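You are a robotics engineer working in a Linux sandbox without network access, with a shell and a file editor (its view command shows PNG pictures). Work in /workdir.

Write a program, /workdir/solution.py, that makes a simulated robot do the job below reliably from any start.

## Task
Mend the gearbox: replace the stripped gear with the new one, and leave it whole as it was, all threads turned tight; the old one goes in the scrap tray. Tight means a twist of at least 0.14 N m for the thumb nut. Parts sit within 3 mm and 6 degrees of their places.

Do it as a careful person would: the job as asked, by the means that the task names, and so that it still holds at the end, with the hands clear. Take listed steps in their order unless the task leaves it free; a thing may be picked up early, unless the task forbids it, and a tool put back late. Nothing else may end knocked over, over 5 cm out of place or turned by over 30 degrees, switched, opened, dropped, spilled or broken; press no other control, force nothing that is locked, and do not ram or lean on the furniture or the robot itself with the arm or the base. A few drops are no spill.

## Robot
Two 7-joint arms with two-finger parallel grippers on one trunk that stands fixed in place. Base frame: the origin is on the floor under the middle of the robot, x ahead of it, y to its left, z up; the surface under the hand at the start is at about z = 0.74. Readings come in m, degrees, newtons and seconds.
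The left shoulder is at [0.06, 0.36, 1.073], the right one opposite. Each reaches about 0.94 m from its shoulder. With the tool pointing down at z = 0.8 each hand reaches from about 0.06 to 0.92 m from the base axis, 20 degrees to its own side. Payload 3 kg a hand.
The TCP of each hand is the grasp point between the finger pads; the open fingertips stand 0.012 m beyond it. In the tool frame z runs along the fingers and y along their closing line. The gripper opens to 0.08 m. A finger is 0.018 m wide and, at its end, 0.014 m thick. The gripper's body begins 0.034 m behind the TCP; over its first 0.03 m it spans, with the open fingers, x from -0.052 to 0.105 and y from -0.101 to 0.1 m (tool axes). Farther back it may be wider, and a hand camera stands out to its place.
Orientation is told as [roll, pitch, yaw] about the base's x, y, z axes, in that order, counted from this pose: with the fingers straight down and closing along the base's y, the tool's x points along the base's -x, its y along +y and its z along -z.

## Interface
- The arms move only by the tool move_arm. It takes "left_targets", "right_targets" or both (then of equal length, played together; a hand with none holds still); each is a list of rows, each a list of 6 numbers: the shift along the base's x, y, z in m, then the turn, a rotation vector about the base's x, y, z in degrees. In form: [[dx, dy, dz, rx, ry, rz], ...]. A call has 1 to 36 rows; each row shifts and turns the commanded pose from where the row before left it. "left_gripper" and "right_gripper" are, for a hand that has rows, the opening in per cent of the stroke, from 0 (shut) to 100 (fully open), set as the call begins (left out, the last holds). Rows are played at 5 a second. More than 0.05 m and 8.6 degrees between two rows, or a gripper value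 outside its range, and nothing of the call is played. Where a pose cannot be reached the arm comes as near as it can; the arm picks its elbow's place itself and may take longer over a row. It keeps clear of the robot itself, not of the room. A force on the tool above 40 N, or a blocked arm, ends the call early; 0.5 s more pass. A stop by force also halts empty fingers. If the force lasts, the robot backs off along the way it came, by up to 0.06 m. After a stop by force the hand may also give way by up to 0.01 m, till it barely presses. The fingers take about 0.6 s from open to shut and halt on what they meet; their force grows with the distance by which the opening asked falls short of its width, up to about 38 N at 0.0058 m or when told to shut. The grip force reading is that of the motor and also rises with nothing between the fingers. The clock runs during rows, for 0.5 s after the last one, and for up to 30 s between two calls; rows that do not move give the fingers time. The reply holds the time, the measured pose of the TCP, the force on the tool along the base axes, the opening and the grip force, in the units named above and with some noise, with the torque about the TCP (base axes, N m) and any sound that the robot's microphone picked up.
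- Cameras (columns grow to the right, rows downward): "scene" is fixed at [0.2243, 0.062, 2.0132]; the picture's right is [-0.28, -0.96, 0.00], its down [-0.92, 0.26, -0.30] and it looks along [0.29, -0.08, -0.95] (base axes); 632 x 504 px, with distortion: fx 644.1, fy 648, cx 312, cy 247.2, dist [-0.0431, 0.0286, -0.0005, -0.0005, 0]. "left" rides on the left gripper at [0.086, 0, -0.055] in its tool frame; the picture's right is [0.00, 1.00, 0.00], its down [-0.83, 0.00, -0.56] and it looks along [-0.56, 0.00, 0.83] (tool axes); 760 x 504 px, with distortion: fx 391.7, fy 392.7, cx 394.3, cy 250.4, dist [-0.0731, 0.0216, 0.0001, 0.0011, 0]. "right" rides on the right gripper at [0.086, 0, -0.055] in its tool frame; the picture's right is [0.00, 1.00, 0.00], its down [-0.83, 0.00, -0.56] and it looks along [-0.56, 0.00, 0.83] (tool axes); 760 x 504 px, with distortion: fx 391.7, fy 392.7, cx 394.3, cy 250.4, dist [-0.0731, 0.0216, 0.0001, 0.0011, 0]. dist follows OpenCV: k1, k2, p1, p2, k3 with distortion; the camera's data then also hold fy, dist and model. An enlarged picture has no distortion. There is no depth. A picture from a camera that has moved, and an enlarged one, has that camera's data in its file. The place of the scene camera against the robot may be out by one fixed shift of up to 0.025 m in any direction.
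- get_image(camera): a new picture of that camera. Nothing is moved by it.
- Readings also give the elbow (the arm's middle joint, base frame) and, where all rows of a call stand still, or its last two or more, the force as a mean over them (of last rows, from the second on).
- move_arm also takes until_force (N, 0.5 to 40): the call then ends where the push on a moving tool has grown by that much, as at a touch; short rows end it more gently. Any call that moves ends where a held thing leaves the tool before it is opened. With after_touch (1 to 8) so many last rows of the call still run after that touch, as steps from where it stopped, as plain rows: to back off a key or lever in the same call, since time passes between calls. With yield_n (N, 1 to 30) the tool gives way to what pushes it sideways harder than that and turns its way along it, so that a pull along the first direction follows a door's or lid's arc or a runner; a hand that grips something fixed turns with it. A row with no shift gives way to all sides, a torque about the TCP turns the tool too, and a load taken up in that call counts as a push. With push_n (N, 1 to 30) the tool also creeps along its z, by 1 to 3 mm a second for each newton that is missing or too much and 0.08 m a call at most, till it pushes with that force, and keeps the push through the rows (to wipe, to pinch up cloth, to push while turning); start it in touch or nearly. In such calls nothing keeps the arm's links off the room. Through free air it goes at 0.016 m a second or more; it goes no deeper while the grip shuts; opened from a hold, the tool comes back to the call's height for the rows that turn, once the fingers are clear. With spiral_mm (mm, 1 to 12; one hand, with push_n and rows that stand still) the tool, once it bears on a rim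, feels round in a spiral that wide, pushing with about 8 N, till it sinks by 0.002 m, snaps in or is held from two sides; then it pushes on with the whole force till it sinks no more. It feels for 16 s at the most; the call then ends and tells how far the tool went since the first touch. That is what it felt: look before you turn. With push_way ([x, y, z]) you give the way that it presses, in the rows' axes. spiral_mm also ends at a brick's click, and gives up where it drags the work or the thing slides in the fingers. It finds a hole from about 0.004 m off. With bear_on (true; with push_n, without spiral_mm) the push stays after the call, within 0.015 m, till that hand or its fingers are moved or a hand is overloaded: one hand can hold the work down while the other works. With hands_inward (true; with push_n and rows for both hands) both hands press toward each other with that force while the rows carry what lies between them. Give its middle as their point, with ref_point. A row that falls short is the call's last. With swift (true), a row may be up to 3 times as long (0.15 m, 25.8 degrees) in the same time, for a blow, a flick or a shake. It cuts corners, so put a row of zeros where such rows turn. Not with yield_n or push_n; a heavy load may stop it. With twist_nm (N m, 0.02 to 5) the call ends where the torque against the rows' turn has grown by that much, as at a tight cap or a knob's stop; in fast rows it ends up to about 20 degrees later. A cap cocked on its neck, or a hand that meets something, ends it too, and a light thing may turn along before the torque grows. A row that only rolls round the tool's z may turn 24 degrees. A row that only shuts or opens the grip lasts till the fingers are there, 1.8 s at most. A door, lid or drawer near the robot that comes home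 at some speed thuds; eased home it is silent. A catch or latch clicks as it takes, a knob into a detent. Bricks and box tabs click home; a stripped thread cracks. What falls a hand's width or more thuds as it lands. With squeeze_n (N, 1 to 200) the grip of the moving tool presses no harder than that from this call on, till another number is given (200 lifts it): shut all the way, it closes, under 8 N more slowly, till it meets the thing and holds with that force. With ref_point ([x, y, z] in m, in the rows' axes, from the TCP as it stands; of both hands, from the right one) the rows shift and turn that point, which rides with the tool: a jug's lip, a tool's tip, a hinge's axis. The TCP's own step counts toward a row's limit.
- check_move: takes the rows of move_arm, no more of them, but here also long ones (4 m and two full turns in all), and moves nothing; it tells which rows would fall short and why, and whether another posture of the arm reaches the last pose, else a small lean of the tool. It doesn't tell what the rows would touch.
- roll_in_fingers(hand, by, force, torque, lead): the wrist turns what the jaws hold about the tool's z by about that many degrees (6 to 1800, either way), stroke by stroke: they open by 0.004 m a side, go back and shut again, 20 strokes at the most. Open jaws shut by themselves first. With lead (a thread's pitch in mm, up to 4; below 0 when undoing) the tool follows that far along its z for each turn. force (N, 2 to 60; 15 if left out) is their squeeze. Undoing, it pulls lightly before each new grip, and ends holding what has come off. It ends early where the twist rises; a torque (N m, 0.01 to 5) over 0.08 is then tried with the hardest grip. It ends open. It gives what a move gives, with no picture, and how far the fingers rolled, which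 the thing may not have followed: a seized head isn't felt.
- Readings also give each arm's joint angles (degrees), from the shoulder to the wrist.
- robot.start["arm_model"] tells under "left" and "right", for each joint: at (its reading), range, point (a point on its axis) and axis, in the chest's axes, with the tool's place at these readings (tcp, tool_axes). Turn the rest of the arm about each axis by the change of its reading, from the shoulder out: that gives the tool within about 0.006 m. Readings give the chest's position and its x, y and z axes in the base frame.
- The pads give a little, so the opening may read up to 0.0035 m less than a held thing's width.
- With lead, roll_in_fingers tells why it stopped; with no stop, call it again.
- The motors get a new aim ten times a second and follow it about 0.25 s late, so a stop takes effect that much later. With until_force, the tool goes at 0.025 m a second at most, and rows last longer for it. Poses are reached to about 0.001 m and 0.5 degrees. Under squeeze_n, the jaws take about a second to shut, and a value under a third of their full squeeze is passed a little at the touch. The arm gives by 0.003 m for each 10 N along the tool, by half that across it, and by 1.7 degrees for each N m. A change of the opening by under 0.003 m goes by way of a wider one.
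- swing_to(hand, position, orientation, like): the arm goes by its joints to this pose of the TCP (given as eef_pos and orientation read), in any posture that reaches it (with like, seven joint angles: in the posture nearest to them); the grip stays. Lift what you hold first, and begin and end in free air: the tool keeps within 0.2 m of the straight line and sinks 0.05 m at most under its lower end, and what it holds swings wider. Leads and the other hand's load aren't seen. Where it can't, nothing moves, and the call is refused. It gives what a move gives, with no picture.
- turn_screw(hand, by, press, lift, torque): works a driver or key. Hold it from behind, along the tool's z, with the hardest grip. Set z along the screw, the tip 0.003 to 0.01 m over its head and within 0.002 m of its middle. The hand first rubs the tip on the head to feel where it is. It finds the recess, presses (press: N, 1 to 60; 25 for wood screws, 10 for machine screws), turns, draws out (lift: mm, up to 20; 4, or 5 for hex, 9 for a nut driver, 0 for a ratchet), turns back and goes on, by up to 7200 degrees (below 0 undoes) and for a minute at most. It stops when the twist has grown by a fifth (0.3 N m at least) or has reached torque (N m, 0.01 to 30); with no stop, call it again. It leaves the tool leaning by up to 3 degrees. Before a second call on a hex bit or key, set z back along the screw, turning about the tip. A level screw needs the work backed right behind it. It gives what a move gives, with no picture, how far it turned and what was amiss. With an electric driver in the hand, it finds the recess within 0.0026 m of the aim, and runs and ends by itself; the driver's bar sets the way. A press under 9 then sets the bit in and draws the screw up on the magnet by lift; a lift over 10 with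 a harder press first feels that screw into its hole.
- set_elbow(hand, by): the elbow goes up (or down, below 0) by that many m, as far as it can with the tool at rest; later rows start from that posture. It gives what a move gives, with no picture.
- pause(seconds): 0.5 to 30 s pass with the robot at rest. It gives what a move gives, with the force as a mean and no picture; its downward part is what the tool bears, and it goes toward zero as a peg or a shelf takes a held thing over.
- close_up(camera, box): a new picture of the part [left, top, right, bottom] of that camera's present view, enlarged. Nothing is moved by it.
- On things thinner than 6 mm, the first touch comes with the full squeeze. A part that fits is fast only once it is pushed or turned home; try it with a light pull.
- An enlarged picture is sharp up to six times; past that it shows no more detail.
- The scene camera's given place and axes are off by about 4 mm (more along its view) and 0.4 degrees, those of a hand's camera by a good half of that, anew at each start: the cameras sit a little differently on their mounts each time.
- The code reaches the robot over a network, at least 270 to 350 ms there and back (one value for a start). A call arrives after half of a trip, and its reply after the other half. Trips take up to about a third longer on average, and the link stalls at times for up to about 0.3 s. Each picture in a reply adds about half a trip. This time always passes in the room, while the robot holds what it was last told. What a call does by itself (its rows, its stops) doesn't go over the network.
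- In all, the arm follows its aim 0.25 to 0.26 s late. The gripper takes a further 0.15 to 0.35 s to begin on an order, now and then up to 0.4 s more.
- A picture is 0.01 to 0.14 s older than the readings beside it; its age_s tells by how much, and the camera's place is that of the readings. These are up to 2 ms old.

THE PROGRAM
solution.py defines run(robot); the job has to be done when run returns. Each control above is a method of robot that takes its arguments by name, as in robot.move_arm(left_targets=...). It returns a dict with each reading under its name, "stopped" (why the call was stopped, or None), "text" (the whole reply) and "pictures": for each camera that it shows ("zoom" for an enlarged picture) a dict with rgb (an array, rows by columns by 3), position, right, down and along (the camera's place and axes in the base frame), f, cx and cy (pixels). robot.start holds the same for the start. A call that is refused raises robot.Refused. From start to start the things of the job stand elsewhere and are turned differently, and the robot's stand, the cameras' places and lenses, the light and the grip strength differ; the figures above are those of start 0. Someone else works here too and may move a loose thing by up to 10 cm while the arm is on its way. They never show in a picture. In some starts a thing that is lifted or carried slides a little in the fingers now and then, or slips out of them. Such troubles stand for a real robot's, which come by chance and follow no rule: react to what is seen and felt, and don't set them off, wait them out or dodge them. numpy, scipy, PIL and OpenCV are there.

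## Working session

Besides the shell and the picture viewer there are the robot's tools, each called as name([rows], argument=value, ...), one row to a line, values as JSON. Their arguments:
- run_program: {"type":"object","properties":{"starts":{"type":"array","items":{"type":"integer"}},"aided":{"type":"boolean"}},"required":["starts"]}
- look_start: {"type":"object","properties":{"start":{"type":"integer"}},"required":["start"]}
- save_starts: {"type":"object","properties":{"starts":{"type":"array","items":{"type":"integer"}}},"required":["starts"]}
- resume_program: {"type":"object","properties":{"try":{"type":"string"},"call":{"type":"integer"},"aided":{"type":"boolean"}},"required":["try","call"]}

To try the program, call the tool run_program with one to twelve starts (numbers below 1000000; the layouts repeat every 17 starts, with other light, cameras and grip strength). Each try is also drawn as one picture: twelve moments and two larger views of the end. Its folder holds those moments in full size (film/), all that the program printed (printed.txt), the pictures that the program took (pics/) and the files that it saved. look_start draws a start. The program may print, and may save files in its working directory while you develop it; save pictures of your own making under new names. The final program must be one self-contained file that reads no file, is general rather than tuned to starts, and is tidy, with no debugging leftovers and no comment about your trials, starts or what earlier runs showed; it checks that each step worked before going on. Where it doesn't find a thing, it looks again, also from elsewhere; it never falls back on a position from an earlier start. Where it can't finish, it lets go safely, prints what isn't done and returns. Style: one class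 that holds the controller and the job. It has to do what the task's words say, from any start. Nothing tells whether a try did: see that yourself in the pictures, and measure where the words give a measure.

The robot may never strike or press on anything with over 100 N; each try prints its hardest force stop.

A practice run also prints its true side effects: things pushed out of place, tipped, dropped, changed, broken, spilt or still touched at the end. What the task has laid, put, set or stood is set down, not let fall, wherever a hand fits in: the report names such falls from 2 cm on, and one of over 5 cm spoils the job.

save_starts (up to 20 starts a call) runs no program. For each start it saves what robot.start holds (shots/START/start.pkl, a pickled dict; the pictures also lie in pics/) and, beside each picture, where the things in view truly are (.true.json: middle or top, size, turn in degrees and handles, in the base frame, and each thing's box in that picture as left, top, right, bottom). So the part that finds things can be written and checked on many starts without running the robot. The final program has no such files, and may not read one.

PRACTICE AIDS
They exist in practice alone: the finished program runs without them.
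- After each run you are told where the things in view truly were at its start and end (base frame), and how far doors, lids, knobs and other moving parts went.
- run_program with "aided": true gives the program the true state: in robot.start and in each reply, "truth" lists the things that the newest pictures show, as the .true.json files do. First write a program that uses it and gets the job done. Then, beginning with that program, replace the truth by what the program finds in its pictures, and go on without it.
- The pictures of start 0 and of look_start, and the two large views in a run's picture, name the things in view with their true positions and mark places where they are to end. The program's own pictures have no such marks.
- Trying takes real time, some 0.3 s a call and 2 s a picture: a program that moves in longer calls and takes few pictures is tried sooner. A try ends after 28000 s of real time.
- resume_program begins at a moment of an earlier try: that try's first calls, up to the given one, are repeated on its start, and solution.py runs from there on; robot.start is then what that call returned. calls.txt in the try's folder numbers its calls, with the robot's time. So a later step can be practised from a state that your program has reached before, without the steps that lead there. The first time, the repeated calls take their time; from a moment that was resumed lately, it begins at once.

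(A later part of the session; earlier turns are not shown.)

```bash
cd /workdir && sed -n 1,330p src/c_job.py
```

```text
class Mender:
    """Drives the two arms, one at a time, and does the job with them.

    A part's place is 'seat', 'pin' (on its pin but not home), 'table' (upright), 'tray', 'astray' (seen lying
    any other way) or 'lost'.  The grasp is the held part's pose in the tool frame; it is askew if it will only
    do for laying the part down.  A step that goes wrong raises RuntimeError, and is tried again once things are
    made safe; LookupError means that the job cannot go on.
    """

    def __init__(self, robot):
        self.robot, self.reply, self.hand = robot, robot.start, 'right'
        self.offsets = {hand: np.zeros(3) for hand in HANDS}
        self.mounts = {hand: np.eye(4) for hand in HANDS}
        self.boxes, self.tray, self.horn_turn = dict.fromkeys(HANDS, frame(UP * TABLE_ABOUT)), None, 0.0
        self.map_frame = self.cells = self.ground = self.bare = None
        self.held, self.grasp, self.askew, self.bumps = None, None, False, 0
        self.parts = [Record(name=name, form=form, seat=frame([u, 0, seat * MM]), tip=tip * MM,
                             pose=None, gap=0.0, tried=[], place='table' if form is NEW_GEAR else 'seat')
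                      for name, form, u, seat, tip in PARTS]

    # ------------------------------------------------------------ readings

    def ask(self, control, **arguments):
        self.reply = getattr(self.robot, control)(**arguments)

    def read(self, name):
        return np.array(self.reply[f'{self.hand}_{name}'])

    @property
    def box(self):
        """The gearbox frame as the working hand's camera has measured it."""
        return self.boxes[self.hand]

    @property
    def table(self):
        return self.box[2, 3]

    @property
    def side(self):
        return 1 if self.hand == 'right' else -1

    def tcp(self):
        """The tool's pose, brought into agreement with the place of its camera."""
        axes = Rotation.from_euler('xyz', self.read('orientation'), degrees=True).as_matrix() @ TOOL_DOWN
        return frame(self.read('eef_pos') + self.offsets[self.hand], axes)

    def look(self):
        self.ask('pause', seconds=0.5)
        view = make_view(self.robot.get_image(camera=self.hand)['pictures'][self.hand], self.mounts[self.hand])
        self.offsets[self.hand] += view.given[:3, 3] - carry(self.tcp(), CAMERA_AT)
        view.blind = finger_mask(view, self.tcp(), self.read('grip_width'))
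        dev_look(self, view)  #DEV
        return view

    # ------------------------------------------------------------ what the arms can reach

    def shoulder(self, hand):
        return np.array(self.reply['chest position']) + self.robot.start['arm_model'][hand]['point'][0]

    def resting_place(self, hand):
        return self.shoulder(hand) + [0.36, -0.18 if hand == 'right' else 0.18, -0.05]

    def spare_reach(self, hand, places):
        """How much farther out than these places the hand could be, pointing down and clear of the other hand."""
        offset, other = places - self.shoulder(hand), places - self.resting_place(HANDS[hand == 'left'])
        limit = np.sqrt(np.maximum(ARM_LENGTH ** 2 - (offset[..., 2] + WRIST_ABOVE) ** 2, 0)) + WRIST_BEHIND
        return np.minimum(limit - np.hypot(offset[..., 0], offset[..., 1]), np.hypot(other[..., 0], other[..., 1]) - 0.26)

    def wrist(self, places, fingers):
        """Where the wrist's joints meet, for a TCP at these places with the fingers pointing these ways."""
        behind = places - WRIST_ABOVE * fingers
        out = np.cross(fingers, np.cross(behind - self.shoulder(self.hand), fingers))
        return behind - WRIST_BEHIND * out / np.linalg.norm(out, axis=-1, keepdims=True)

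    def bearing(self, places):
        offset = np.asarray(places) - self.shoulder(self.hand)
        return np.degrees(np.arctan2(offset[..., 1], offset[..., 0]))

    def drawn_in(self, pose):
        """The pose, drawn toward the shoulder as far as it takes to reach it with ease."""
        short = max(0.02 - self.spare_reach(self.hand, pose[:3, 3]), 0)
        return shifted(pose, -short * turn('z', self.bearing(pose[:3, 3]))[:, 0])

    def spin(self, places=None, yaw=None):
        """The wrist's turn from the middle of its range, anticlockwise from above: now, or at places with a yaw."""
        model, now = self.robot.start['arm_model'][self.hand], self.tcp()
        spin = np.sign(model['axis'][-1][2]) * (self.read('joint angles')[-1] - np.mean(model['range'][-1]))
        if places is None:
            return spin
        return wrap(spin + yaw - heading(now) - self.bearing(places) + self.bearing(now[:3, 3]))

    def best_hand(self, *places):
        """The hand with most reach to spare at all these places, and how much."""
        spare = {hand: self.spare_reach(hand, places).min() for hand in HANDS}
        hand = max(HANDS, key=lambda hand: min(spare[hand], 0.06) + 0.02 * (hand == self.hand and spare[hand] > 0.02))
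        return hand, spare[hand]

    # ------------------------------------------------------------ moves

    def move(self, rows, opening=None, **options):
        """Play rows with the working hand; returns why they were stopped, or None."""
        if opening is not None:
            options = {f'{self.hand}_gripper': float(np.clip(100 * opening / STROKE, 0, 100)), 'squeeze_n': 200, **options}
        for first in range(0, len(rows), 36):
            self.ask('move_arm', **{f'{self.hand}_targets': np.array(rows[first:first + 36], float).tolist()}, **options)
            if self.held and (self.read('grip_width') < 5 * MM or self.read('grip_force') < 5):
                part, self.held = self.held, None
                part.pose, part.place = self.tcp() @ self.grasp, 'lost'
                raise RuntimeError(f'the {part.name} slipped out of the fingers')
            if self.reply['stopped']:
                return self.reply['stopped']
        return None

    def swing(self, start, spin, goal):
        """The hand's turn from a start with this spin to the goal, the way round that the wrist's range allows."""
        return self.spin(goal[:3, 3], heading(goal)) - spin + self.bearing(goal[:3, 3]) - self.bearing(start[:3, 3])

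    def rows_to(self, goals, step):
        rows, start, spin = [], self.tcp(), self.spin()
        for goal in goals:
            yaw = self.swing(start, spin, goal) if min(tilt(start), tilt(goal)) > 110 else 0.0
            lean = Rotation.from_matrix(turn('z', -yaw) @ goal[:3, :3] @ start[:3, :3].T).as_rotvec(degrees=True)
            shift = goal[:3, 3] - start[:3, 3]
            count = int(max(np.linalg.norm(shift) / step, np.linalg.norm(lean + yaw * UP) / 8.2)) + 1
            turns = [Rotation.from_euler('z', yaw * share, degrees=True) * Rotation.from_rotvec(lean * share, degrees=True)
                     for share in np.linspace(0, 1, count + 1)]
            rows += [[*shift / count, *(after * before.inv()).as_rotvec(degrees=True)] for before, after in zip(turns, turns[1:])]
            start, spin = goal, self.spin(goal[:3, 3], heading(goal))
        return rows

    def go(self, *goals, opening=None, step=0.035):
        """Move through these tool poses, and to the last once more if the hand ends a little off."""
        for way in (goals, goals[-1:]):
            stopped = self.move(self.rows_to(way, step), opening)
            miss = np.linalg.norm((self.tcp() - goals[-1])[:3, 3])
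            self.bumps += bool(stopped)
            if stopped and self.bumps > MOST_BUMPS:
                raise LookupError('the hands keep meeting something')
            if stopped or miss > 0.02:
                raise RuntimeError(f'the {self.hand} hand did not arrive ({stopped or "out of reach"})')
            if miss < 3 * MM:
                return

    def steady(self, goal, within=0.6 * MM):
        """Correct the last millimetres; a small miss only in part, as every move ends with a little scatter."""
        for _ in range(3):
            now = self.tcp()
            miss = (goal - now)[:3, 3]
            log('steady', miss * 1e3, wrap(heading(now) - heading(goal)), _)  #DEV
            if np.hypot(*miss[:2]) < within and abs(miss[2]) < 2 * within and abs(wrap(heading(now) - heading(goal))) < 1:
                break
            aim = shifted(goal, -np.clip(0.4 * miss, -0.8 * MM, 0.8 * MM))
            self.go(shifted(aim, UP * 5 * MM), aim, step=6 * MM)

    def travel(self, goal, opening=None):
        """Up, across and down to the goal."""
        now = self.tcp()
        level = self.table + TRAVEL_HEIGHT
        if apart(now, goal) < 0.04 and min(now[2, 3], goal[2, 3]) > level - 0.01 or (
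                apart(now, goal) < 5 * MM and abs(wrap(heading(now) - heading(goal))) < 5):
            return self.go(goal, opening=opening)
        if now[2, 3] < level - 0.01:
            self.go(raised(now, level))
        return self.go(*([raised(goal, level)] if goal[2, 3] < level else []), goal, opening=opening)

    def nudge(self, shift, force, step=3 * MM):
        """Shift the hand slowly; returns whether that force stopped it short."""
        count, goal = int(np.linalg.norm(shift) / step) + 1, self.tcp()[:3, 3] + shift
        stopped = self.move([[*shift / count, 0, 0, 0]] * count, until_force=force)
        return bool(stopped) and (goal - self.tcp()[:3, 3]) @ shift > 1.5 * MM * np.linalg.norm(shift)

    def feel(self, z, force, step=3 * MM):
        """Go straight up or down to the level z; returns whether that force stopped the hand."""
        return self.nudge(UP * (z - self.tcp()[2, 3]), force, step)

    def rise(self):
        """Go straight up to the height for travel, and point the fingers down."""
        now = self.tcp()
        if now[2, 3] < self.table + TRAVEL_HEIGHT - 0.01:
            now = raised(now, self.table + TRAVEL_HEIGHT)
            self.go(now, step=0.025)
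        if tilt(now) < 176:
            self.go(frame(now[:3, 3], swivel(now[:3, 2], -UP) @ now[:3, :3]))

    def set_fingers(self, opening):
        """Bring the empty fingers to this opening."""
        for _ in range(3):
            self.move(np.zeros((1, 6)), opening)
            if abs(self.read('grip_width') - opening) < 2 * MM and self.read('grip_force') < 5:
                return
        raise RuntimeError(f'the fingers of the {self.hand} hand are caught')

    def spread(self, by=PLAY):
        """Open the fingers so much wider than they are."""
        self.move(np.zeros((1, 6)), self.read('grip_width') + by)

    def roll(self, angle, rise=None, **options):
        """Turn about the vertical, by default rising as a nut would; returns why it was stopped, or None."""
        count = int(abs(angle) / 23.5) + 1
        rise = THREAD_PITCH * angle / 360 if rise is None else rise
        return self.move([[0, 0, rise / count, 0, 0, angle / count]] * count, **options)

    def unwind(self):
        """In free air: if the first and third joints have wound up against each other, swing them back."""
        first, second, third, *others = self.read('joint angles').tolist()
        log('posture', self.hand, self.read('joint angles'))  #DEV
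        if abs(third) > 30:
            with suppress(self.robot.Refused):
                self.ask('swing_to', hand=self.hand, position=self.read('eef_pos').tolist(),
                         orientation=self.read('orientation').tolist(), like=[first + third, second, 0.0, *others])
                log('unwound', self.hand, self.read('joint angles'))  #DEV

    def rest(self):
        """Take the working hand out of the way."""
        goal = tool_pose(self.resting_place(self.hand), 0.0)
        if apart(self.tcp(), goal) > 0.02:
            self.travel(goal)
            self.unwind()

    def use(self, hand):
        if hand != self.hand:
            self.rest()
            self.hand = hand

    # ------------------------------------------------------------ the survey

    def spot_gearbox(self):
        """A first, rough gearbox frame: from the pictures of the start, else from new ones."""
        for camera in ('scene', *HANDS):
            box = find_gearbox(make_view(self.robot.start['pictures'][camera]), TABLE_ABOUT)
            if box is not None:
                return box
        for hand in HANDS:
            self.hand = hand
            self.rest()
        box = find_gearbox(self.overview(), TABLE_ABOUT)
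        for hand in HANDS:
            self.hand = hand
            for ahead, inward in ((0.40, 0.20), (0.52, 0.28), (0.45, -0.05)):
                if box is None:
                    self.go(tool_pose(self.shoulder(hand) + [ahead, inward * self.side, 0.0], 0.0))
                    box = find_gearbox(self.look(), TABLE_ABOUT)
            self.rest()
        if box is None:
            raise LookupError('the gearbox is nowhere to be seen')
        return box

    def overview(self):
        return make_view(self.robot.get_image(camera='scene')['pictures']['scene'])

    def look_from(self, u, v, z, yaw, pitch=0.0):
        """A picture from a pose given in the gearbox frame; at yaw 0 the camera is on the robot's side."""
        self.travel(self.drawn_in(tool_pose(carry(self.box, [u, v, z]), heading(self.box) + 90 + yaw, pitch)), STROKE)
        return self.look()

    def touched_box(self):
        """The gearbox frame, at the level that a light touch on the nearer nut gives, if the hand reaches that."""
        nut = self.parts[1 if self.hand == 'right' else 2]
        goal = tool_pose(carry(self.box @ nut.seat, UP * (NUT.height + FINGERTIP)), heading(self.box) + 90 + 90 * self.side)
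        if self.spare_reach(self.hand, goal[:3, 3]) < 0.01:
            return self.box
        self.travel(shifted(goal, UP * 0.02), 2 * MM)
        self.set_fingers(2 * MM)
        if not self.feel(goal[2, 3] - 0.01, 3, 1.5 * MM):
            raise RuntimeError(f'the {nut.name} is not where it was seen')
        log('touch', (self.tcp() - goal)[2, 3] * 1e3, self.read('contact_force'))  #DEV
        box = shifted(self.box, UP * (self.tcp() - goal)[2, 3])
        self.rise()
        return box

    def calibrate(self):
        """Measure the gearbox, and how the working hand's camera sits, from all round; returns the pictures."""
        side = self.side
        views = [self.look_from(0.22 * side, -0.19, 0.31, 0)]
        box = find_gearbox(views[0], self.table)
        self.boxes[self.hand] = self.box if box is None else box
        stations = [(0.06, -0.06, 0.16, 0, -22), (0.085, -0.005, 0.17, 0, 0), (0.085, 0.0, 0.15, 90, 0),
                    (0.085, -0.005, 0.17, 179, 0)]
        for _ in range(3):
            views += [self.look_from(u * side, v, z, yaw * side, pitch) for u, v, z, yaw, pitch in stations]
            marks = [mark for view in views for mark in landmarks(view, self.box)]
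            if len(marks) >= 6:
                _, self.boxes[self.hand], misses = adjust(marks, self.box, 10 * MM)
                log('calibrated', self.hand, _[:3, 3] * 1e3, self.box[:3, 3] * 1e3, heading(self.box), misses * 1e3)  #DEV
                good = [mark for mark, miss in zip(marks, misses) if miss < 0.7 * MM]
                phases = [np.exp(1j * np.radians(HORN_DOTS * mark[4])) for mark in good if mark[4] is not None]
                if len(good) >= 8 and len({id(mark[0]) for mark in good}) >= 4 and phases:
                    self.horn_turn = np.degrees(np.angle(sum(phases))) / HORN_DOTS
                    self.mounts[self.hand], self.boxes[self.hand], _ = adjust(good, self.touched_box(), 0.3 * MM)
                    log('calibrated', self.hand, self.mounts[self.hand][:3, 3] * 1e3, self.box[:3, 3] * 1e3, heading(self.box), _ * 1e3)  #DEV
                    for view in views:
                        view.pose = view.given @ self.mounts[self.hand]
                    return views
            stations = [(u - 0.02, v + 0.005, z + 0.015, yaw, pitch) for u, v, z, yaw, pitch in stations]
        raise RuntimeError(f'the {self.hand} camera could not measure the gearbox')

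    def survey(self):
        """Measure the gearbox, find the tray and the new gear, and map the free table."""
        box = self.spot_gearbox()
        self.boxes = dict.fromkeys(HANDS, box)
        views = []
        for hand in HANDS:
            self.use(hand)
            views += self.calibrate()
            self.boxes.update({other: self.box for other in HANDS[HANDS.index(hand):]})
        for part in self.parts[:-1]:
            part.pose = self.box @ part.seat
        self.draw_map(views)
        gear, best = self.parts[-1], FOUND
        for extra in ((), (0.2, 0.0, 0.3, 90), (0.0, -0.1, 0.3, 0), (0.1, 0.03, 0.3, 179)):
            views = [self.look_from(*extra)] if extra else views
            for view in views:
                if self.tray is None:
                    self.tray = find_tray(view, self.table)
                if best < 0.55:
                    pose, merit = find_part(view, NEW_GEAR, self.box, 0.36, self.open_table(gear))
                    if merit > best:
                        gear.pose, best = pose, merit
            if self.tray is not None and gear.pose is not None:
                self.clear_on_map(self.within(self.tray, 0.075, 0.063) | self.within(gear.pose, 0.05))
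                dev_map(self, 'survey')  #DEV
                return
        raise RuntimeError('the scrap tray or the new gear is nowhere to be seen')

    # ------------------------------------------------------------ the map of the table

    def draw_map(self, views):
        rows, columns = np.indices(MAP_SIZE)
```

```bash
cd /workdir && sed -n 330,720p src/c_job.py
```

```text
        rows, columns = np.indices(MAP_SIZE)
        local = np.stack([columns, rows, 0 * rows], -1) * MAP_CELL + [*MAP_CORNER, 0]
        self.map_frame, self.cells = self.box, carry(self.box, local)
        self.bare = np.zeros(MAP_SIZE, bool)
        for view in views:
            pixels = project(view, self.cells)
            seen = in_sight(view, pixels) & (sample(bare_table(view).astype(np.float32), pixels) > 0.5)
            from_front = view.pose[:3, 2] @ self.box[:3, 1] > 0.3
            self.bare |= seen & (from_front | (local[..., 1] > -0.08))
        self.clear_on_map(self.within(self.box, 0.14, 0.055))

    def clear_on_map(self, cells):
        """Count these cells as table, and guess the height of all that is left: beyond the front edge, none."""
        self.bare |= cells
        top = np.zeros(MAP_SIZE, np.uint8)
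        cv2.fillConvexPoly(top, cv2.convexHull(np.argwhere(self.bare)[:, ::-1].astype(np.int32)), 1)
        in_front = (np.cumsum(top, axis=0) == 0) & top.any(axis=0)
        fringe = cv2.dilate(in_front.astype(np.uint8), np.ones((5, 1), np.uint8)) > 0
        depth = cv2.distanceTransform((~self.bare & ~fringe).astype(np.uint8), cv2.DIST_L2, 3) * MAP_CELL
        self.ground = np.minimum(0.03 + 2 * depth, 0.22) * (depth > 1.2 * MAP_CELL)

    def within(self, pose, length, width=None):
        """The cells in a rectangle of this half length and half width, or in a circle."""
        local = np.abs(carry(np.linalg.inv(pose), self.cells))
        if width is None:
            return np.hypot(local[..., 0], local[..., 1]) < length
        return (local[..., 0] < length) & (local[..., 1] < width)

    def cell_of(self, places):
        index = np.rint((carry(np.linalg.inv(self.map_frame), places)[..., :2] - MAP_CORNER) / MAP_CELL).astype(int)
        return np.clip(index[..., 1], 0, MAP_SIZE[0] - 1), np.clip(index[..., 0], 0, MAP_SIZE[1] - 1)

    def on_map(self, grid, places):
        return grid[self.cell_of(places)]

    def solids(self, without, loose=True):
        """The form and pose of all that is known to stand on the table, but for one part; loose things if asked."""
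        groups = [(self.box, FIXTURES)] + [(self.tray, TRAY_PIECES)] * (loose and self.tray is not None)
        return ([(form, pose @ frame([u * MM, v * MM, 0])) for pose, pieces in groups for form, u, v in pieces]
                + [(part.form, part.pose) for part in self.parts if part is not without and part.pose is not None
                   and (part.place != 'lost' if loose else part.place in ('seat', 'pin'))])

    def relief(self, without, places, margin=4 * MM):
        """The height of all that stands within a margin of each place, known or not, but for one part."""
        return np.maximum(self.on_map(self.ground, places), skyline(self.solids(without), places, margin) - self.table)

    def hand_points(self, pose, opening):
        """Points on the hand at this pose, and under the wrist's joints."""
        joints = self.wrist(pose[:3, 3], pose[:3, 2]) + ring(0.055, -0.06, np.arange(6))
        return np.vstack([carry(pose, hand_surface(opening)), joints])

    def crowding(self, part, pose, opening, sweep=np.zeros(3)):
        """A cost for how much the hand, swept on from this pose, would cut into other things or come near them."""
        shifts = np.linspace(0 * sweep, sweep, int(np.linalg.norm(sweep) / 0.015) + 1)
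        points = (self.hand_points(pose, opening) + shifts[:, None]).reshape(-1, 3)
        tight, loose = (self.relief(part, points, margin) for margin in (1.5 * MM, 7 * MM))
        depths = np.array([tight, loose + 5 * MM * (loose > 0)]) - (points[:, 2] - self.table)
        return np.clip(depths / MM, 0, 10).sum(1) @ [5.0, 0.2 / len(shifts)]

    def roomiest(self, part, places, axes, openings, costs, sweep=np.zeros(3)):
        """Of these tool poses the one of least cost, once crowding and the arm's limits are counted, and that cost."""
        lean, fingers = np.degrees(np.arccos(np.clip(-axes[:, 2, 2], -1, 1))), axes[:, :, 2]
        spins = np.abs(self.spin(places, np.degrees(np.arctan2(-axes[:, 0, 1], axes[:, 1, 1]))))
        outward = (fingers * turn('z', self.bearing(places)[:, None])[:, :, 0]).sum(1)
        short = np.linalg.norm(self.wrist(places, fingers) - self.shoulder(self.hand), axis=1) - ARM_LENGTH + 0.03 * (lean > 5)
        barred = (spins + lean > SPIN_LIMIT - 10) | (outward > 0.55) | (short > 0) | (self.spare_reach(self.hand, places) < -0.02)
        costs = costs + 0.02 * spins + BARRED * barred
        for tried in part.tried:
            like = np.einsum('nij,ij->n', axes, tried[:3, :3]) - 3 - np.linalg.norm(places - tried[:3, 3], axis=1) / 0.2
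            costs += 80 * np.exp(4 * like)
        best, least = costs.argmin(), BARRED
        for index in np.argsort(costs)[:2500]:
            if costs[index] >= least:
                break
            total = costs[index] + self.crowding(part, frame(places[index], axes[index]), openings[index], sweep)
            if total < least:
                best, least = index, total
        log('roomiest', part.name, least, costs[best], 'lean', lean[best], 'spin', spins[best])  #DEV
        return Record(pose=frame(places[best], axes[best]), opening=openings[best], cost=least, index=best)

    def open_table(self, part):
        """A test of places: could the part stand there, on the table and not where another thing is known to be?"""
        table = cv2.morphologyEx(self.bare.astype(np.uint8), cv2.MORPH_CLOSE, np.ones((27, 27), np.uint8)) > 0
        table &= ~self.within(self.box, 0.11, 0.04)
        for other in self.parts:
            if other is not part and other.place == 'table' and other.form is part.form:
                table &= ~self.within(other.pose, 0.015)
        return lambda places: self.on_map(table, places)

    def room(self, part, yaw):
        """For each cell: the bare table that would be left all round the part, standing there with this heading."""
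        free = self.bare & (self.relief(part, self.cells) == 0)
        room = cv2.distanceTransform(free.astype(np.uint8), cv2.DIST_L2, 5) * MAP_CELL - part.form.radius
        if part.form is not BRIDGE:
            return room
        spine = lattice([-0.09, 0.09], [0, 0], 0.015) @ turn('z', yaw).T
        return np.min([self.on_map(room, self.cells + point) for point in spine], axis=0)

    def effort(self, part, place):
        """For each cell: the length of the way to this place, where a stretch over other things counts manifold."""
        reach = self.spare_reach(self.hand, self.cells + UP * 0.08)
        toll = (1 + 8 * np.clip(1 - self.room(part, heading(self.box)) / 0.015, 0, 1) + 50 * (reach < 0.01)) * MAP_CELL
        effort = np.full(MAP_SIZE, 1e3)
        effort[self.cell_of(place)] = 0
        cross, square = (cv2.getStructuringElement(kind, (3, 3)) for kind in (cv2.MORPH_CROSS, cv2.MORPH_RECT))
        for _ in range(max(MAP_SIZE)):
            effort = np.min([effort, cv2.erode(effort, cross) + toll, cv2.erode(effort, square) + 1.4 * toll], axis=0)
        return effort

    def route(self, part, start, end):
        """Places a centimetre or so apart, along the way of least effort."""
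        effort, cells = np.pad(self.effort(part, end), 1, constant_values=np.inf), [self.cell_of(start)]
        lengths = np.maximum(np.hypot(*np.indices((3, 3)) - 1), 1)
        while cells[-1] != self.cell_of(end):
            row, column = cells[-1]
            slopes = (effort[row:row + 3, column:column + 3] - effort[row + 1, column + 1]) / lengths
            down, along = np.unravel_index(slopes.argmin(), (3, 3))
            cells.append((row + down - 1, column + along - 1))
        places = gaussian_filter1d(self.cells[tuple(np.transpose(cells))], 2, axis=0, mode='nearest')
        return np.vstack([start, places[2:-2:2], end])

    def overhang(self, axes):
        """How far the held part, or the hand, reaches below the TCP when the tool has these axes."""
        points = np.vstack([carry(self.grasp, hull(self.held.form)), hand_surface(self.read('grip_width'))])
        return -(points @ axes[2]).min()

    def laying_pose(self, places, costs):
        """The best tool pose to lay the held part down, as upright as can be, at one of the places.

        costs(heading) is what each place costs if a bar, or the axis of a round part, points that way.
        """
        part, options = self.held, []
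        pitch, roll, _ = righting(part.form, -self.grasp[:3, 2])
        for yaw in heading(self.box) + np.arange(0, 360, 15.0):
            pose = tool_pose([0, 0, 0], yaw, pitch, roll)
            middle, length = carry(pose @ self.grasp, part.form.middle), (pose @ self.grasp)[:, 2 * (part.form is not BRIDGE)]
            options.append((places + [-middle[0], -middle[1], self.overhang(pose[:3, :3])], [pose[:3, :3]] * len(places),
                            costs(np.degrees(np.arctan2(length[1], length[0])))))
        tools, axes, costs = (np.concatenate(column) for column in zip(*options))
        best = self.roomiest(part, tools, axes, np.full(len(tools), self.read('grip_width') + PLAY), costs)
        if best.cost >= BARRED:
            raise RuntimeError(f'there is no room to lay the {part.name} down')
        return best.pose

    def free_spot(self, hands):
        """A tool pose to lay the held part down at, with room all round and in reach of these hands."""
        part, places = self.held, self.cells[::2, ::2].reshape(-1, 3)
        places = places[np.min([self.spare_reach(hand, places + UP * part.form.grip) for hand in hands], axis=0) > 0.03]
        places = places[np.abs(carry(np.linalg.inv(self.box), places)[:, 0]) < 0.36]
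        efforts = self.on_map(self.effort(part, carry(self.box, part.seat[:3, 3])), places)
        lying = righting(part.form, -self.grasp[:3, 2])[2] > TOPPLE

        def costs(laid):
            gaps, off = self.on_map(self.room(part, laid), places), laid - heading(self.box)
            crosswise = abs(wrap(off)) > 65 if part.form is BRIDGE else lying and abs(wrap(off, 180)) > 20
            cramped = np.maximum(0.04 + 0.03 * self.askew - gaps, 0)
            return 60 * efforts + 1200 * cramped + 100 * crosswise + BARRED * (gaps < 0.012)

        return self.laying_pose(places * [1, 1, 0] + UP * self.table, costs)

    # ------------------------------------------------------------ finding loose things again

    def look_at(self, place, yaw, height=TRAVEL_HEIGHT):
        """A picture with this place near its middle, from at least so high above it."""
        around = np.vstack([place + ring(radius, 0, np.arange(12) * np.pi / 6) for radius in (0.07, 0.14)])
        height = max(height, self.table + self.on_map(self.ground, around).max() - 0.02 - place[2])
        pose = tool_pose(place + UP * height, yaw)
        self.travel(self.drawn_in(pose @ frame([0.025 + 0.4 * (height - TRAVEL_HEIGHT), 0, 0])), STROKE)
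        return self.look()

    def viewpoints(self, place, yaw):
        """Pictures of a place: from close by, then from higher up and from other sides."""
        yield self.look_at(place, yaw)
        middle = yaw - self.spin(place, yaw)
        for height, by in ((0.24, 0), (0.24, 100), (0.24, -100)):
            yield self.look_at(place, middle + by, height)

    def locate(self, part):
        """Find a part anew that was left upright on the table."""
        near = frame([*part.pose[:2, 3], self.table], turn('z', heading(part.pose)))
        yaw = heading(self.plan_grip(part, near).pose)
        for count, view in enumerate(self.viewpoints(near[:3, 3], yaw)):
            for reach in (0.008, 0.25 if count else 0.13):
                pose, merit = find_part(view, part.form, near, reach, self.open_table(part))
                log('locate', part.name, count, reach, merit, (pose - near)[:2, 3] * 1e3)  #DEV
                if merit > FOUND:
                    part.pose = pose
                    return
        part.place = 'lost'
        raise RuntimeError(f'the {part.name} is not where it was left')

    def find_near(self, part, place, reach, height):
        """Look at a place from four sides, and fit the part within reach of it; returns its pose and its merit."""
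        self.use(self.best_hand(place)[0])
        middle = heading(self.tcp()) - self.spin(place, heading(self.tcp()))
        views = [self.look_at(place, middle + by, height) for by in np.copysign(1, self.spin()) * np.array([130, 45, -45, -130])]
        reach += 0.1 * (part.form is BRIDGE)
        shifts = grid_of_shifts(reach + np.linalg.norm(hull(part.form), axis=1).max() + 4 * MM, FINE_CELL)
        places = [*place[:2], self.table] + shifts
        cells = np.flatnonzero((np.abs(shifts).max(1) <= reach) & (self.on_map(self.ground, places) < 0.05))
        near, *layers = (np.maximum(skyline(self.solids(part, loose), places, margin * MM), self.table).astype(np.float32)
                         for loose, margin in ((True, 2.5), (True, -1.5), (False, -1.5)))
        floor = Record(places=places, columns=int(np.sqrt(len(places))), cells=cells, near=near, layers=layers)
        pin = carry(self.box @ part.seat, part.form.middle + grid_of_shifts(6 * MM, FINE_CELL))
        pin = np.vstack([pin + UP * z for z in np.arange(0, part.tip - part.seat[2, 3] + 4 * MM, FINE_CELL)])
        pose, merit = find_fallen(views, part.form, floor, pin, part.pose, self.solids(part))
        dev_found(self, part, place, reach, pose, merit)  #DEV
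        return pose, merit

    def search(self, part):
        """Find a part however it lies: where it was last, then farther and farther round."""
        last, enough = raised(part.pose, self.table)[:3, 3], FOUND_SLEEVE if part.form is SLEEVE else FOUND_FALLEN
        around = last + ring(0.22, 0, np.arange(6) * np.pi / 3)
        stations = [(last, 0.12, TRAVEL_HEIGHT), (last, 0.27, 0.26)]
        stations += [(place, 0.18, 0.22) for place in around[self.on_map(self.ground, around) < 0.1]]
        for place, reach, height in stations:
            pose, merit = self.find_near(part, place, reach, height)
            if merit > 0.7 * enough and (height > TRAVEL_HEIGHT or np.linalg.norm(pose[:3, 3] - place) > 0.045):
                part.pose = pose
                pose, merit = self.find_near(part, carry(pose, part.form.middle), 0.03, TRAVEL_HEIGHT)
            if merit > enough:
                return self.note(part, pose)
        raise LookupError(f'the {part.name} is nowhere to be seen')

    def note(self, part, pose):
        """Tell from the pose at which a part was found what its place is."""
        seat, upright = self.box @ part.seat, tilt(pose) < (2 if part.form is BRIDGE else 7)
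        part.pose, part.gap, part.place = pose, max((pose - seat)[2, 3], 0.0), 'astray'
        in_tray = carry(np.linalg.inv(self.tray) @ pose, hull(part.form))
        if part.form is OLD_GEAR and np.all(np.abs(in_tray[:, :2]) < np.array(TRAY_SIZE) / 2) and in_tray[:, 2].min() < 8 * MM:
            part.place = 'tray'
        elif upright and apart(pose, seat) < 3 * MM and part.gap < (8 if part.form is NUT else 3) * MM:
            part.place = 'pin'
        elif upright and pose[2, 3] < self.table + 2 * MM:
            part.pose, part.place = frame([*pose[:2, 3], self.table], turn('z', heading(pose))), 'table'

    def locate_tray(self):
        """Find the tray anew; returns the picture that shows it."""
        place = self.tray[:3, 3]
        self.use(self.best_hand(place)[0])
        for view in self.viewpoints(place, heading(self.box) + 90 + 90 * self.side):
            tray = find_tray(view, self.table)
            if tray is not None:
                log('tray', (tray - self.tray)[:2, 3] * 1e3)  #DEV
                self.tray = tray
                return view
        raise RuntimeError('the scrap tray is nowhere to be seen')

    def check_tray(self, gear):
        """See that the stripped gear lies in the tray."""
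        view = self.locate_tray()
        inside = carry(self.tray, lattice([-0.05, 0.05], [-0.038, 0.038], 2 * MM) + UP * (TRAY_FLOOR + 8 * MM))
        shown = sample(likeness(view, gear.form.colour), project(view, inside)) > 0.5
        log('check_tray', shown.sum() * (2 * MM) ** 2 / (np.pi * gear.form.radius ** 2))  #DEV
        if shown.sum() * (2 * MM) ** 2 < 0.5 * np.pi * gear.form.radius ** 2:
            gear.place = 'lost'
            raise RuntimeError(f'the {gear.name} is not in the tray')

    def check_seat(self, part):
        """See that a part on top of the gearbox is still on its seat."""
        self.use(self.best_hand(part.pose[:3, 3])[0])
        for view in self.viewpoints(part.pose[:3, 3], heading(self.box) + 90):
            log('check_seat', part.name, find_part(view, part.form, self.box @ part.seat, 2 * MM)[1])  #DEV
            if find_part(view, part.form, self.box @ part.seat, 2 * MM)[1] > FOUND:
                return
        part.place = 'lost'
        raise RuntimeError(f'the {part.name} is no longer on its seat')

    # ------------------------------------------------------------ gripping and laying down

    def plan_grip(self, part, pose):
        """The tool pose and the opening to grip a part at this pose, and the cost of that.

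        Straight from above is best.  The hand leans where the part does, or where other things are in the way,
        and grips the part's widest piece unless it comes from the part's top.
        """
        form = part.form
        options = np.array(list(product(range(0, 360, 10), ROLLS, PITCHES, (0, 3), along_bar(form))))
        axes = turn('ZXY', options[:, :3] + [np.degrees(np.arctan2(pose[1, 0], pose[0, 0])), 0, 0]) @ TOOL_DOWN
        down, jaws = -pose[:3, 2] @ axes, np.abs(axes[:, :, 1] @ pose[:3, :3])
        from_top = down[:, 2] > 0.9
        if form is BRIDGE:
            widths = jaws[:, 1] * form.width + jaws[:, 2] * form.height
            skew = 2 * jaws[:, 0] + jaws[:, 1:].min(1)
        else:
            widths = np.where(from_top, form.width, 2 * form.radius * np.sqrt(1.0001 - jaws[:, 2] ** 2) + form.height * jaws[:, 2])
            skew = np.minimum(jaws[:, 2], 0.5 if form.radius < 12 * MM else 1.0)
        holds = carry(pose, np.where(from_top[:, None], UP * (form.grip - 9 * MM), form.middle) + options[:, 4:] * [MM, 0, 0])
        places = holds - np.where(from_top, 9 * MM, 3 * MM)[:, None] * axes[:, :, 2]
        tips = places[:, 2] - np.abs(axes[:, 2, :]) @ [9 * MM, 14 * MM, FINGERTIP] - np.abs(axes[:, 2, 1]) * (widths + PLAY) / 2
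        lifts = np.maximum(self.table - tips, 0) + options[:, 3] * MM
        places = places + lifts[:, None] * UP
        inside = np.abs(np.einsum('ni,nij->nj', holds - places, axes))
        missed = (inside[:, :2] > [6.5 * MM, 3 * MM]).any(1) | (inside[:, 2] > np.where(from_top, 13 * MM, 9.5 * MM))
        left = righting(form, down)[2]
        costs = (0.4 * np.hypot(options[:, 1], options[:, 2]) + 25 * (options[:, 1:] != 0).any(1) + 0.2 * np.abs(options[:, 4])
                 + 100 * skew + BARRED * ((skew > 0.6) | missed) + (lifts / MM) ** 2 * np.where(from_top, 2.0, 0.4)
                 + 300 * (1 - down[:, 2]) * from_top + np.where(left < TOPPLE - 5, 1.5 * left, np.where(passable(form, down), 70, 160)))
        plan = self.roomiest(part, places, axes, widths + PLAY, costs)
        log('plan', part.name, options[plan.index], 'lift', lifts[plan.index] * 1e3, 'width', widths[plan.index] * 1e3, 'down', down[plan.index], 'left', left[plan.index])  #DEV
        return plan

    def over(self, part, pose, yaw):
        """The tool pose for gripping the part at this pose."""
        return tool_pose(pose[:3, 3] + UP * part.form.grip, yaw)

    def hover(self, part, goal):
        """Bring the open fingers just above the part, or its pin, and look."""
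        top = max(goal[2, 3] - part.form.grip + part.form.height, self.table + part.tip * (part.place in ('seat', 'pin')))
        self.travel(raised(goal, top + FINGERTIP + 10 * MM), part.form.width + PLAY)
        return self.look()

    def straddle(self, goal):
        """Lower the open fingers round a part."""
        self.steady(raised(goal, self.tcp()[2, 3]), 0.9 * MM)
        if self.feel(goal[2, 3], 4, 4 * MM) and self.tcp()[2, 3] > goal[2, 3] + 3 * MM:
            raise RuntimeError('the fingers met something on their way down')
        self.steady(goal)

    def shut(self, part, squeeze=30, width=None):
        """Shut the fingers on a part: on its usual grip, or on about this width."""
        opening = self.read('grip_width')
        for _ in range(3):
            if not self.move(np.zeros((1, 6)), 0.0, squeeze_n=squeeze):
                break
            self.move([[0, 0, 1.5 * MM, 0, 0, 0]], opening)
        least, most = (part.form.width - 2.5 * MM, part.form.width + 2.5 * MM) if width is None else (0.5 * width, width + 6 * MM)
        if not least < self.read('grip_width') < most or self.read('grip_force') < 10:
            raise RuntimeError(f'the fingers did not close on the {part.name}')

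    def take(self, part, width=None):
        """Shut the fingers on the part and note how it lies in them, now that they have centred and squared it."""
        self.shut(part, width=width)
        grasp, form = np.linalg.inv(self.tcp()) @ part.pose, part.form
        square = [1, 1, 0] if form.block is None else [0, 1, 0] if self.read('grip_width') > 20 * MM else [0, 0, 1]
        axes = swivel(grasp[:3, :3] @ (grasp[1, :3] * square), [0, 1, 0]) @ grasp[:3, :3]
        self.grasp = about_middle(form, carry(grasp, form.middle) * [1, 0, 1], axes)
        self.held, self.askew, part.tried = part, width is not None, []
        dev_held(self, 'took')  #DEV

    def measure_grasp(self):
        """Look whether the held part has slid in the fingers."""
        view, form = self.look(), self.held.form
        nominal = frame([*self.grasp[:2, 3], form.grip], self.grasp[:3, :3])
        self.grasp = shifted(nominal, UP * slide_in_hand(view, form, self.tcp() @ nominal))
        log('slide', self.held.name, (self.grasp[2, 3] - form.grip) * 1e3)  #DEV

    def release(self, place):
        part, self.held = self.held, None
        part.pose, part.place, part.tried = self.tcp() @ self.grasp, place, []
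        self.spread()

    def clear_level(self, pose):
        """The lowest level of the TCP at which the hand clears everything, and the held part does even if it slides."""
        part = self.held
        hand, load = self.hand_points(pose, self.read('grip_width')), carry(pose @ self.grasp, hull(part.form, 5 * MM))
        needs = (self.relief(part, hand, 8 * MM) + 8 * MM - hand[:, 2],
                 np.maximum(self.relief(part, load) + part.form.slack + 4 * MM, CARRY_HEIGHT) - load[:, 2])
        return pose[2, 3] + self.table + max(need.max() for need in needs)

    def convey(self, goal):
        """Carry the held part to above the goal: low over the table, and round other things where it can."""
        now = self.tcp()
        places = self.route(self.held, now[:3, 3], goal[:3, 3])
        shares = np.cumsum(0.05 + (self.relief(self.held, places) == 0))
        shares = (shares - shares[0]) / (shares[-1] - shares[0])
        yaw = self.swing(now, self.spin(), goal)
        poses = [frame(place, turn('z', yaw * share) @ now[:3, :3]) for place, share in zip(places, shares)] + [goal]
        levels = maximum_filter1d([self.clear_level(pose) for pose in poses], 5)
        poses = [raised(pose, level) for pose, level in zip(poses, levels)]
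        dev_convey(self, poses)  #DEV
        self.go(*poses[:-2:2], *poses[-2 if self.askew else -1:], step=0.03)

    def lay(self, goal, place):
        """Set the held part down with the tool at the goal."""
        part, floor = self.held, self.table + TRAY_FLOOR * (place == 'tray')
        part.tried.append(goal)
        self.convey(goal)
        dev_held(self, 'lay')  #DEV
        for _ in range(2):
            touched = self.feel(floor + FINGERTIP - 6 * MM, 2.5, 2.5 * MM)
            if self.tcp()[2, 3] - self.overhang(goal[:3, :3]) > floor + 4 * MM and not self.askew:
                self.measure_grasp()
            gap = self.tcp()[2, 3] - self.overhang(goal[:3, :3]) - floor
            log('lay', part.name, gap * 1e3)  #DEV
            if touched and gap < (12 if self.askew else 6) * MM:
                break
        else:
            self.bare &= ~self.within(goal, 0.03)
            raise RuntimeError(f'the {part.name} did not come to stand on the {place}')
        self.release('lost' if self.askew or gap < -6 * MM else place)
```

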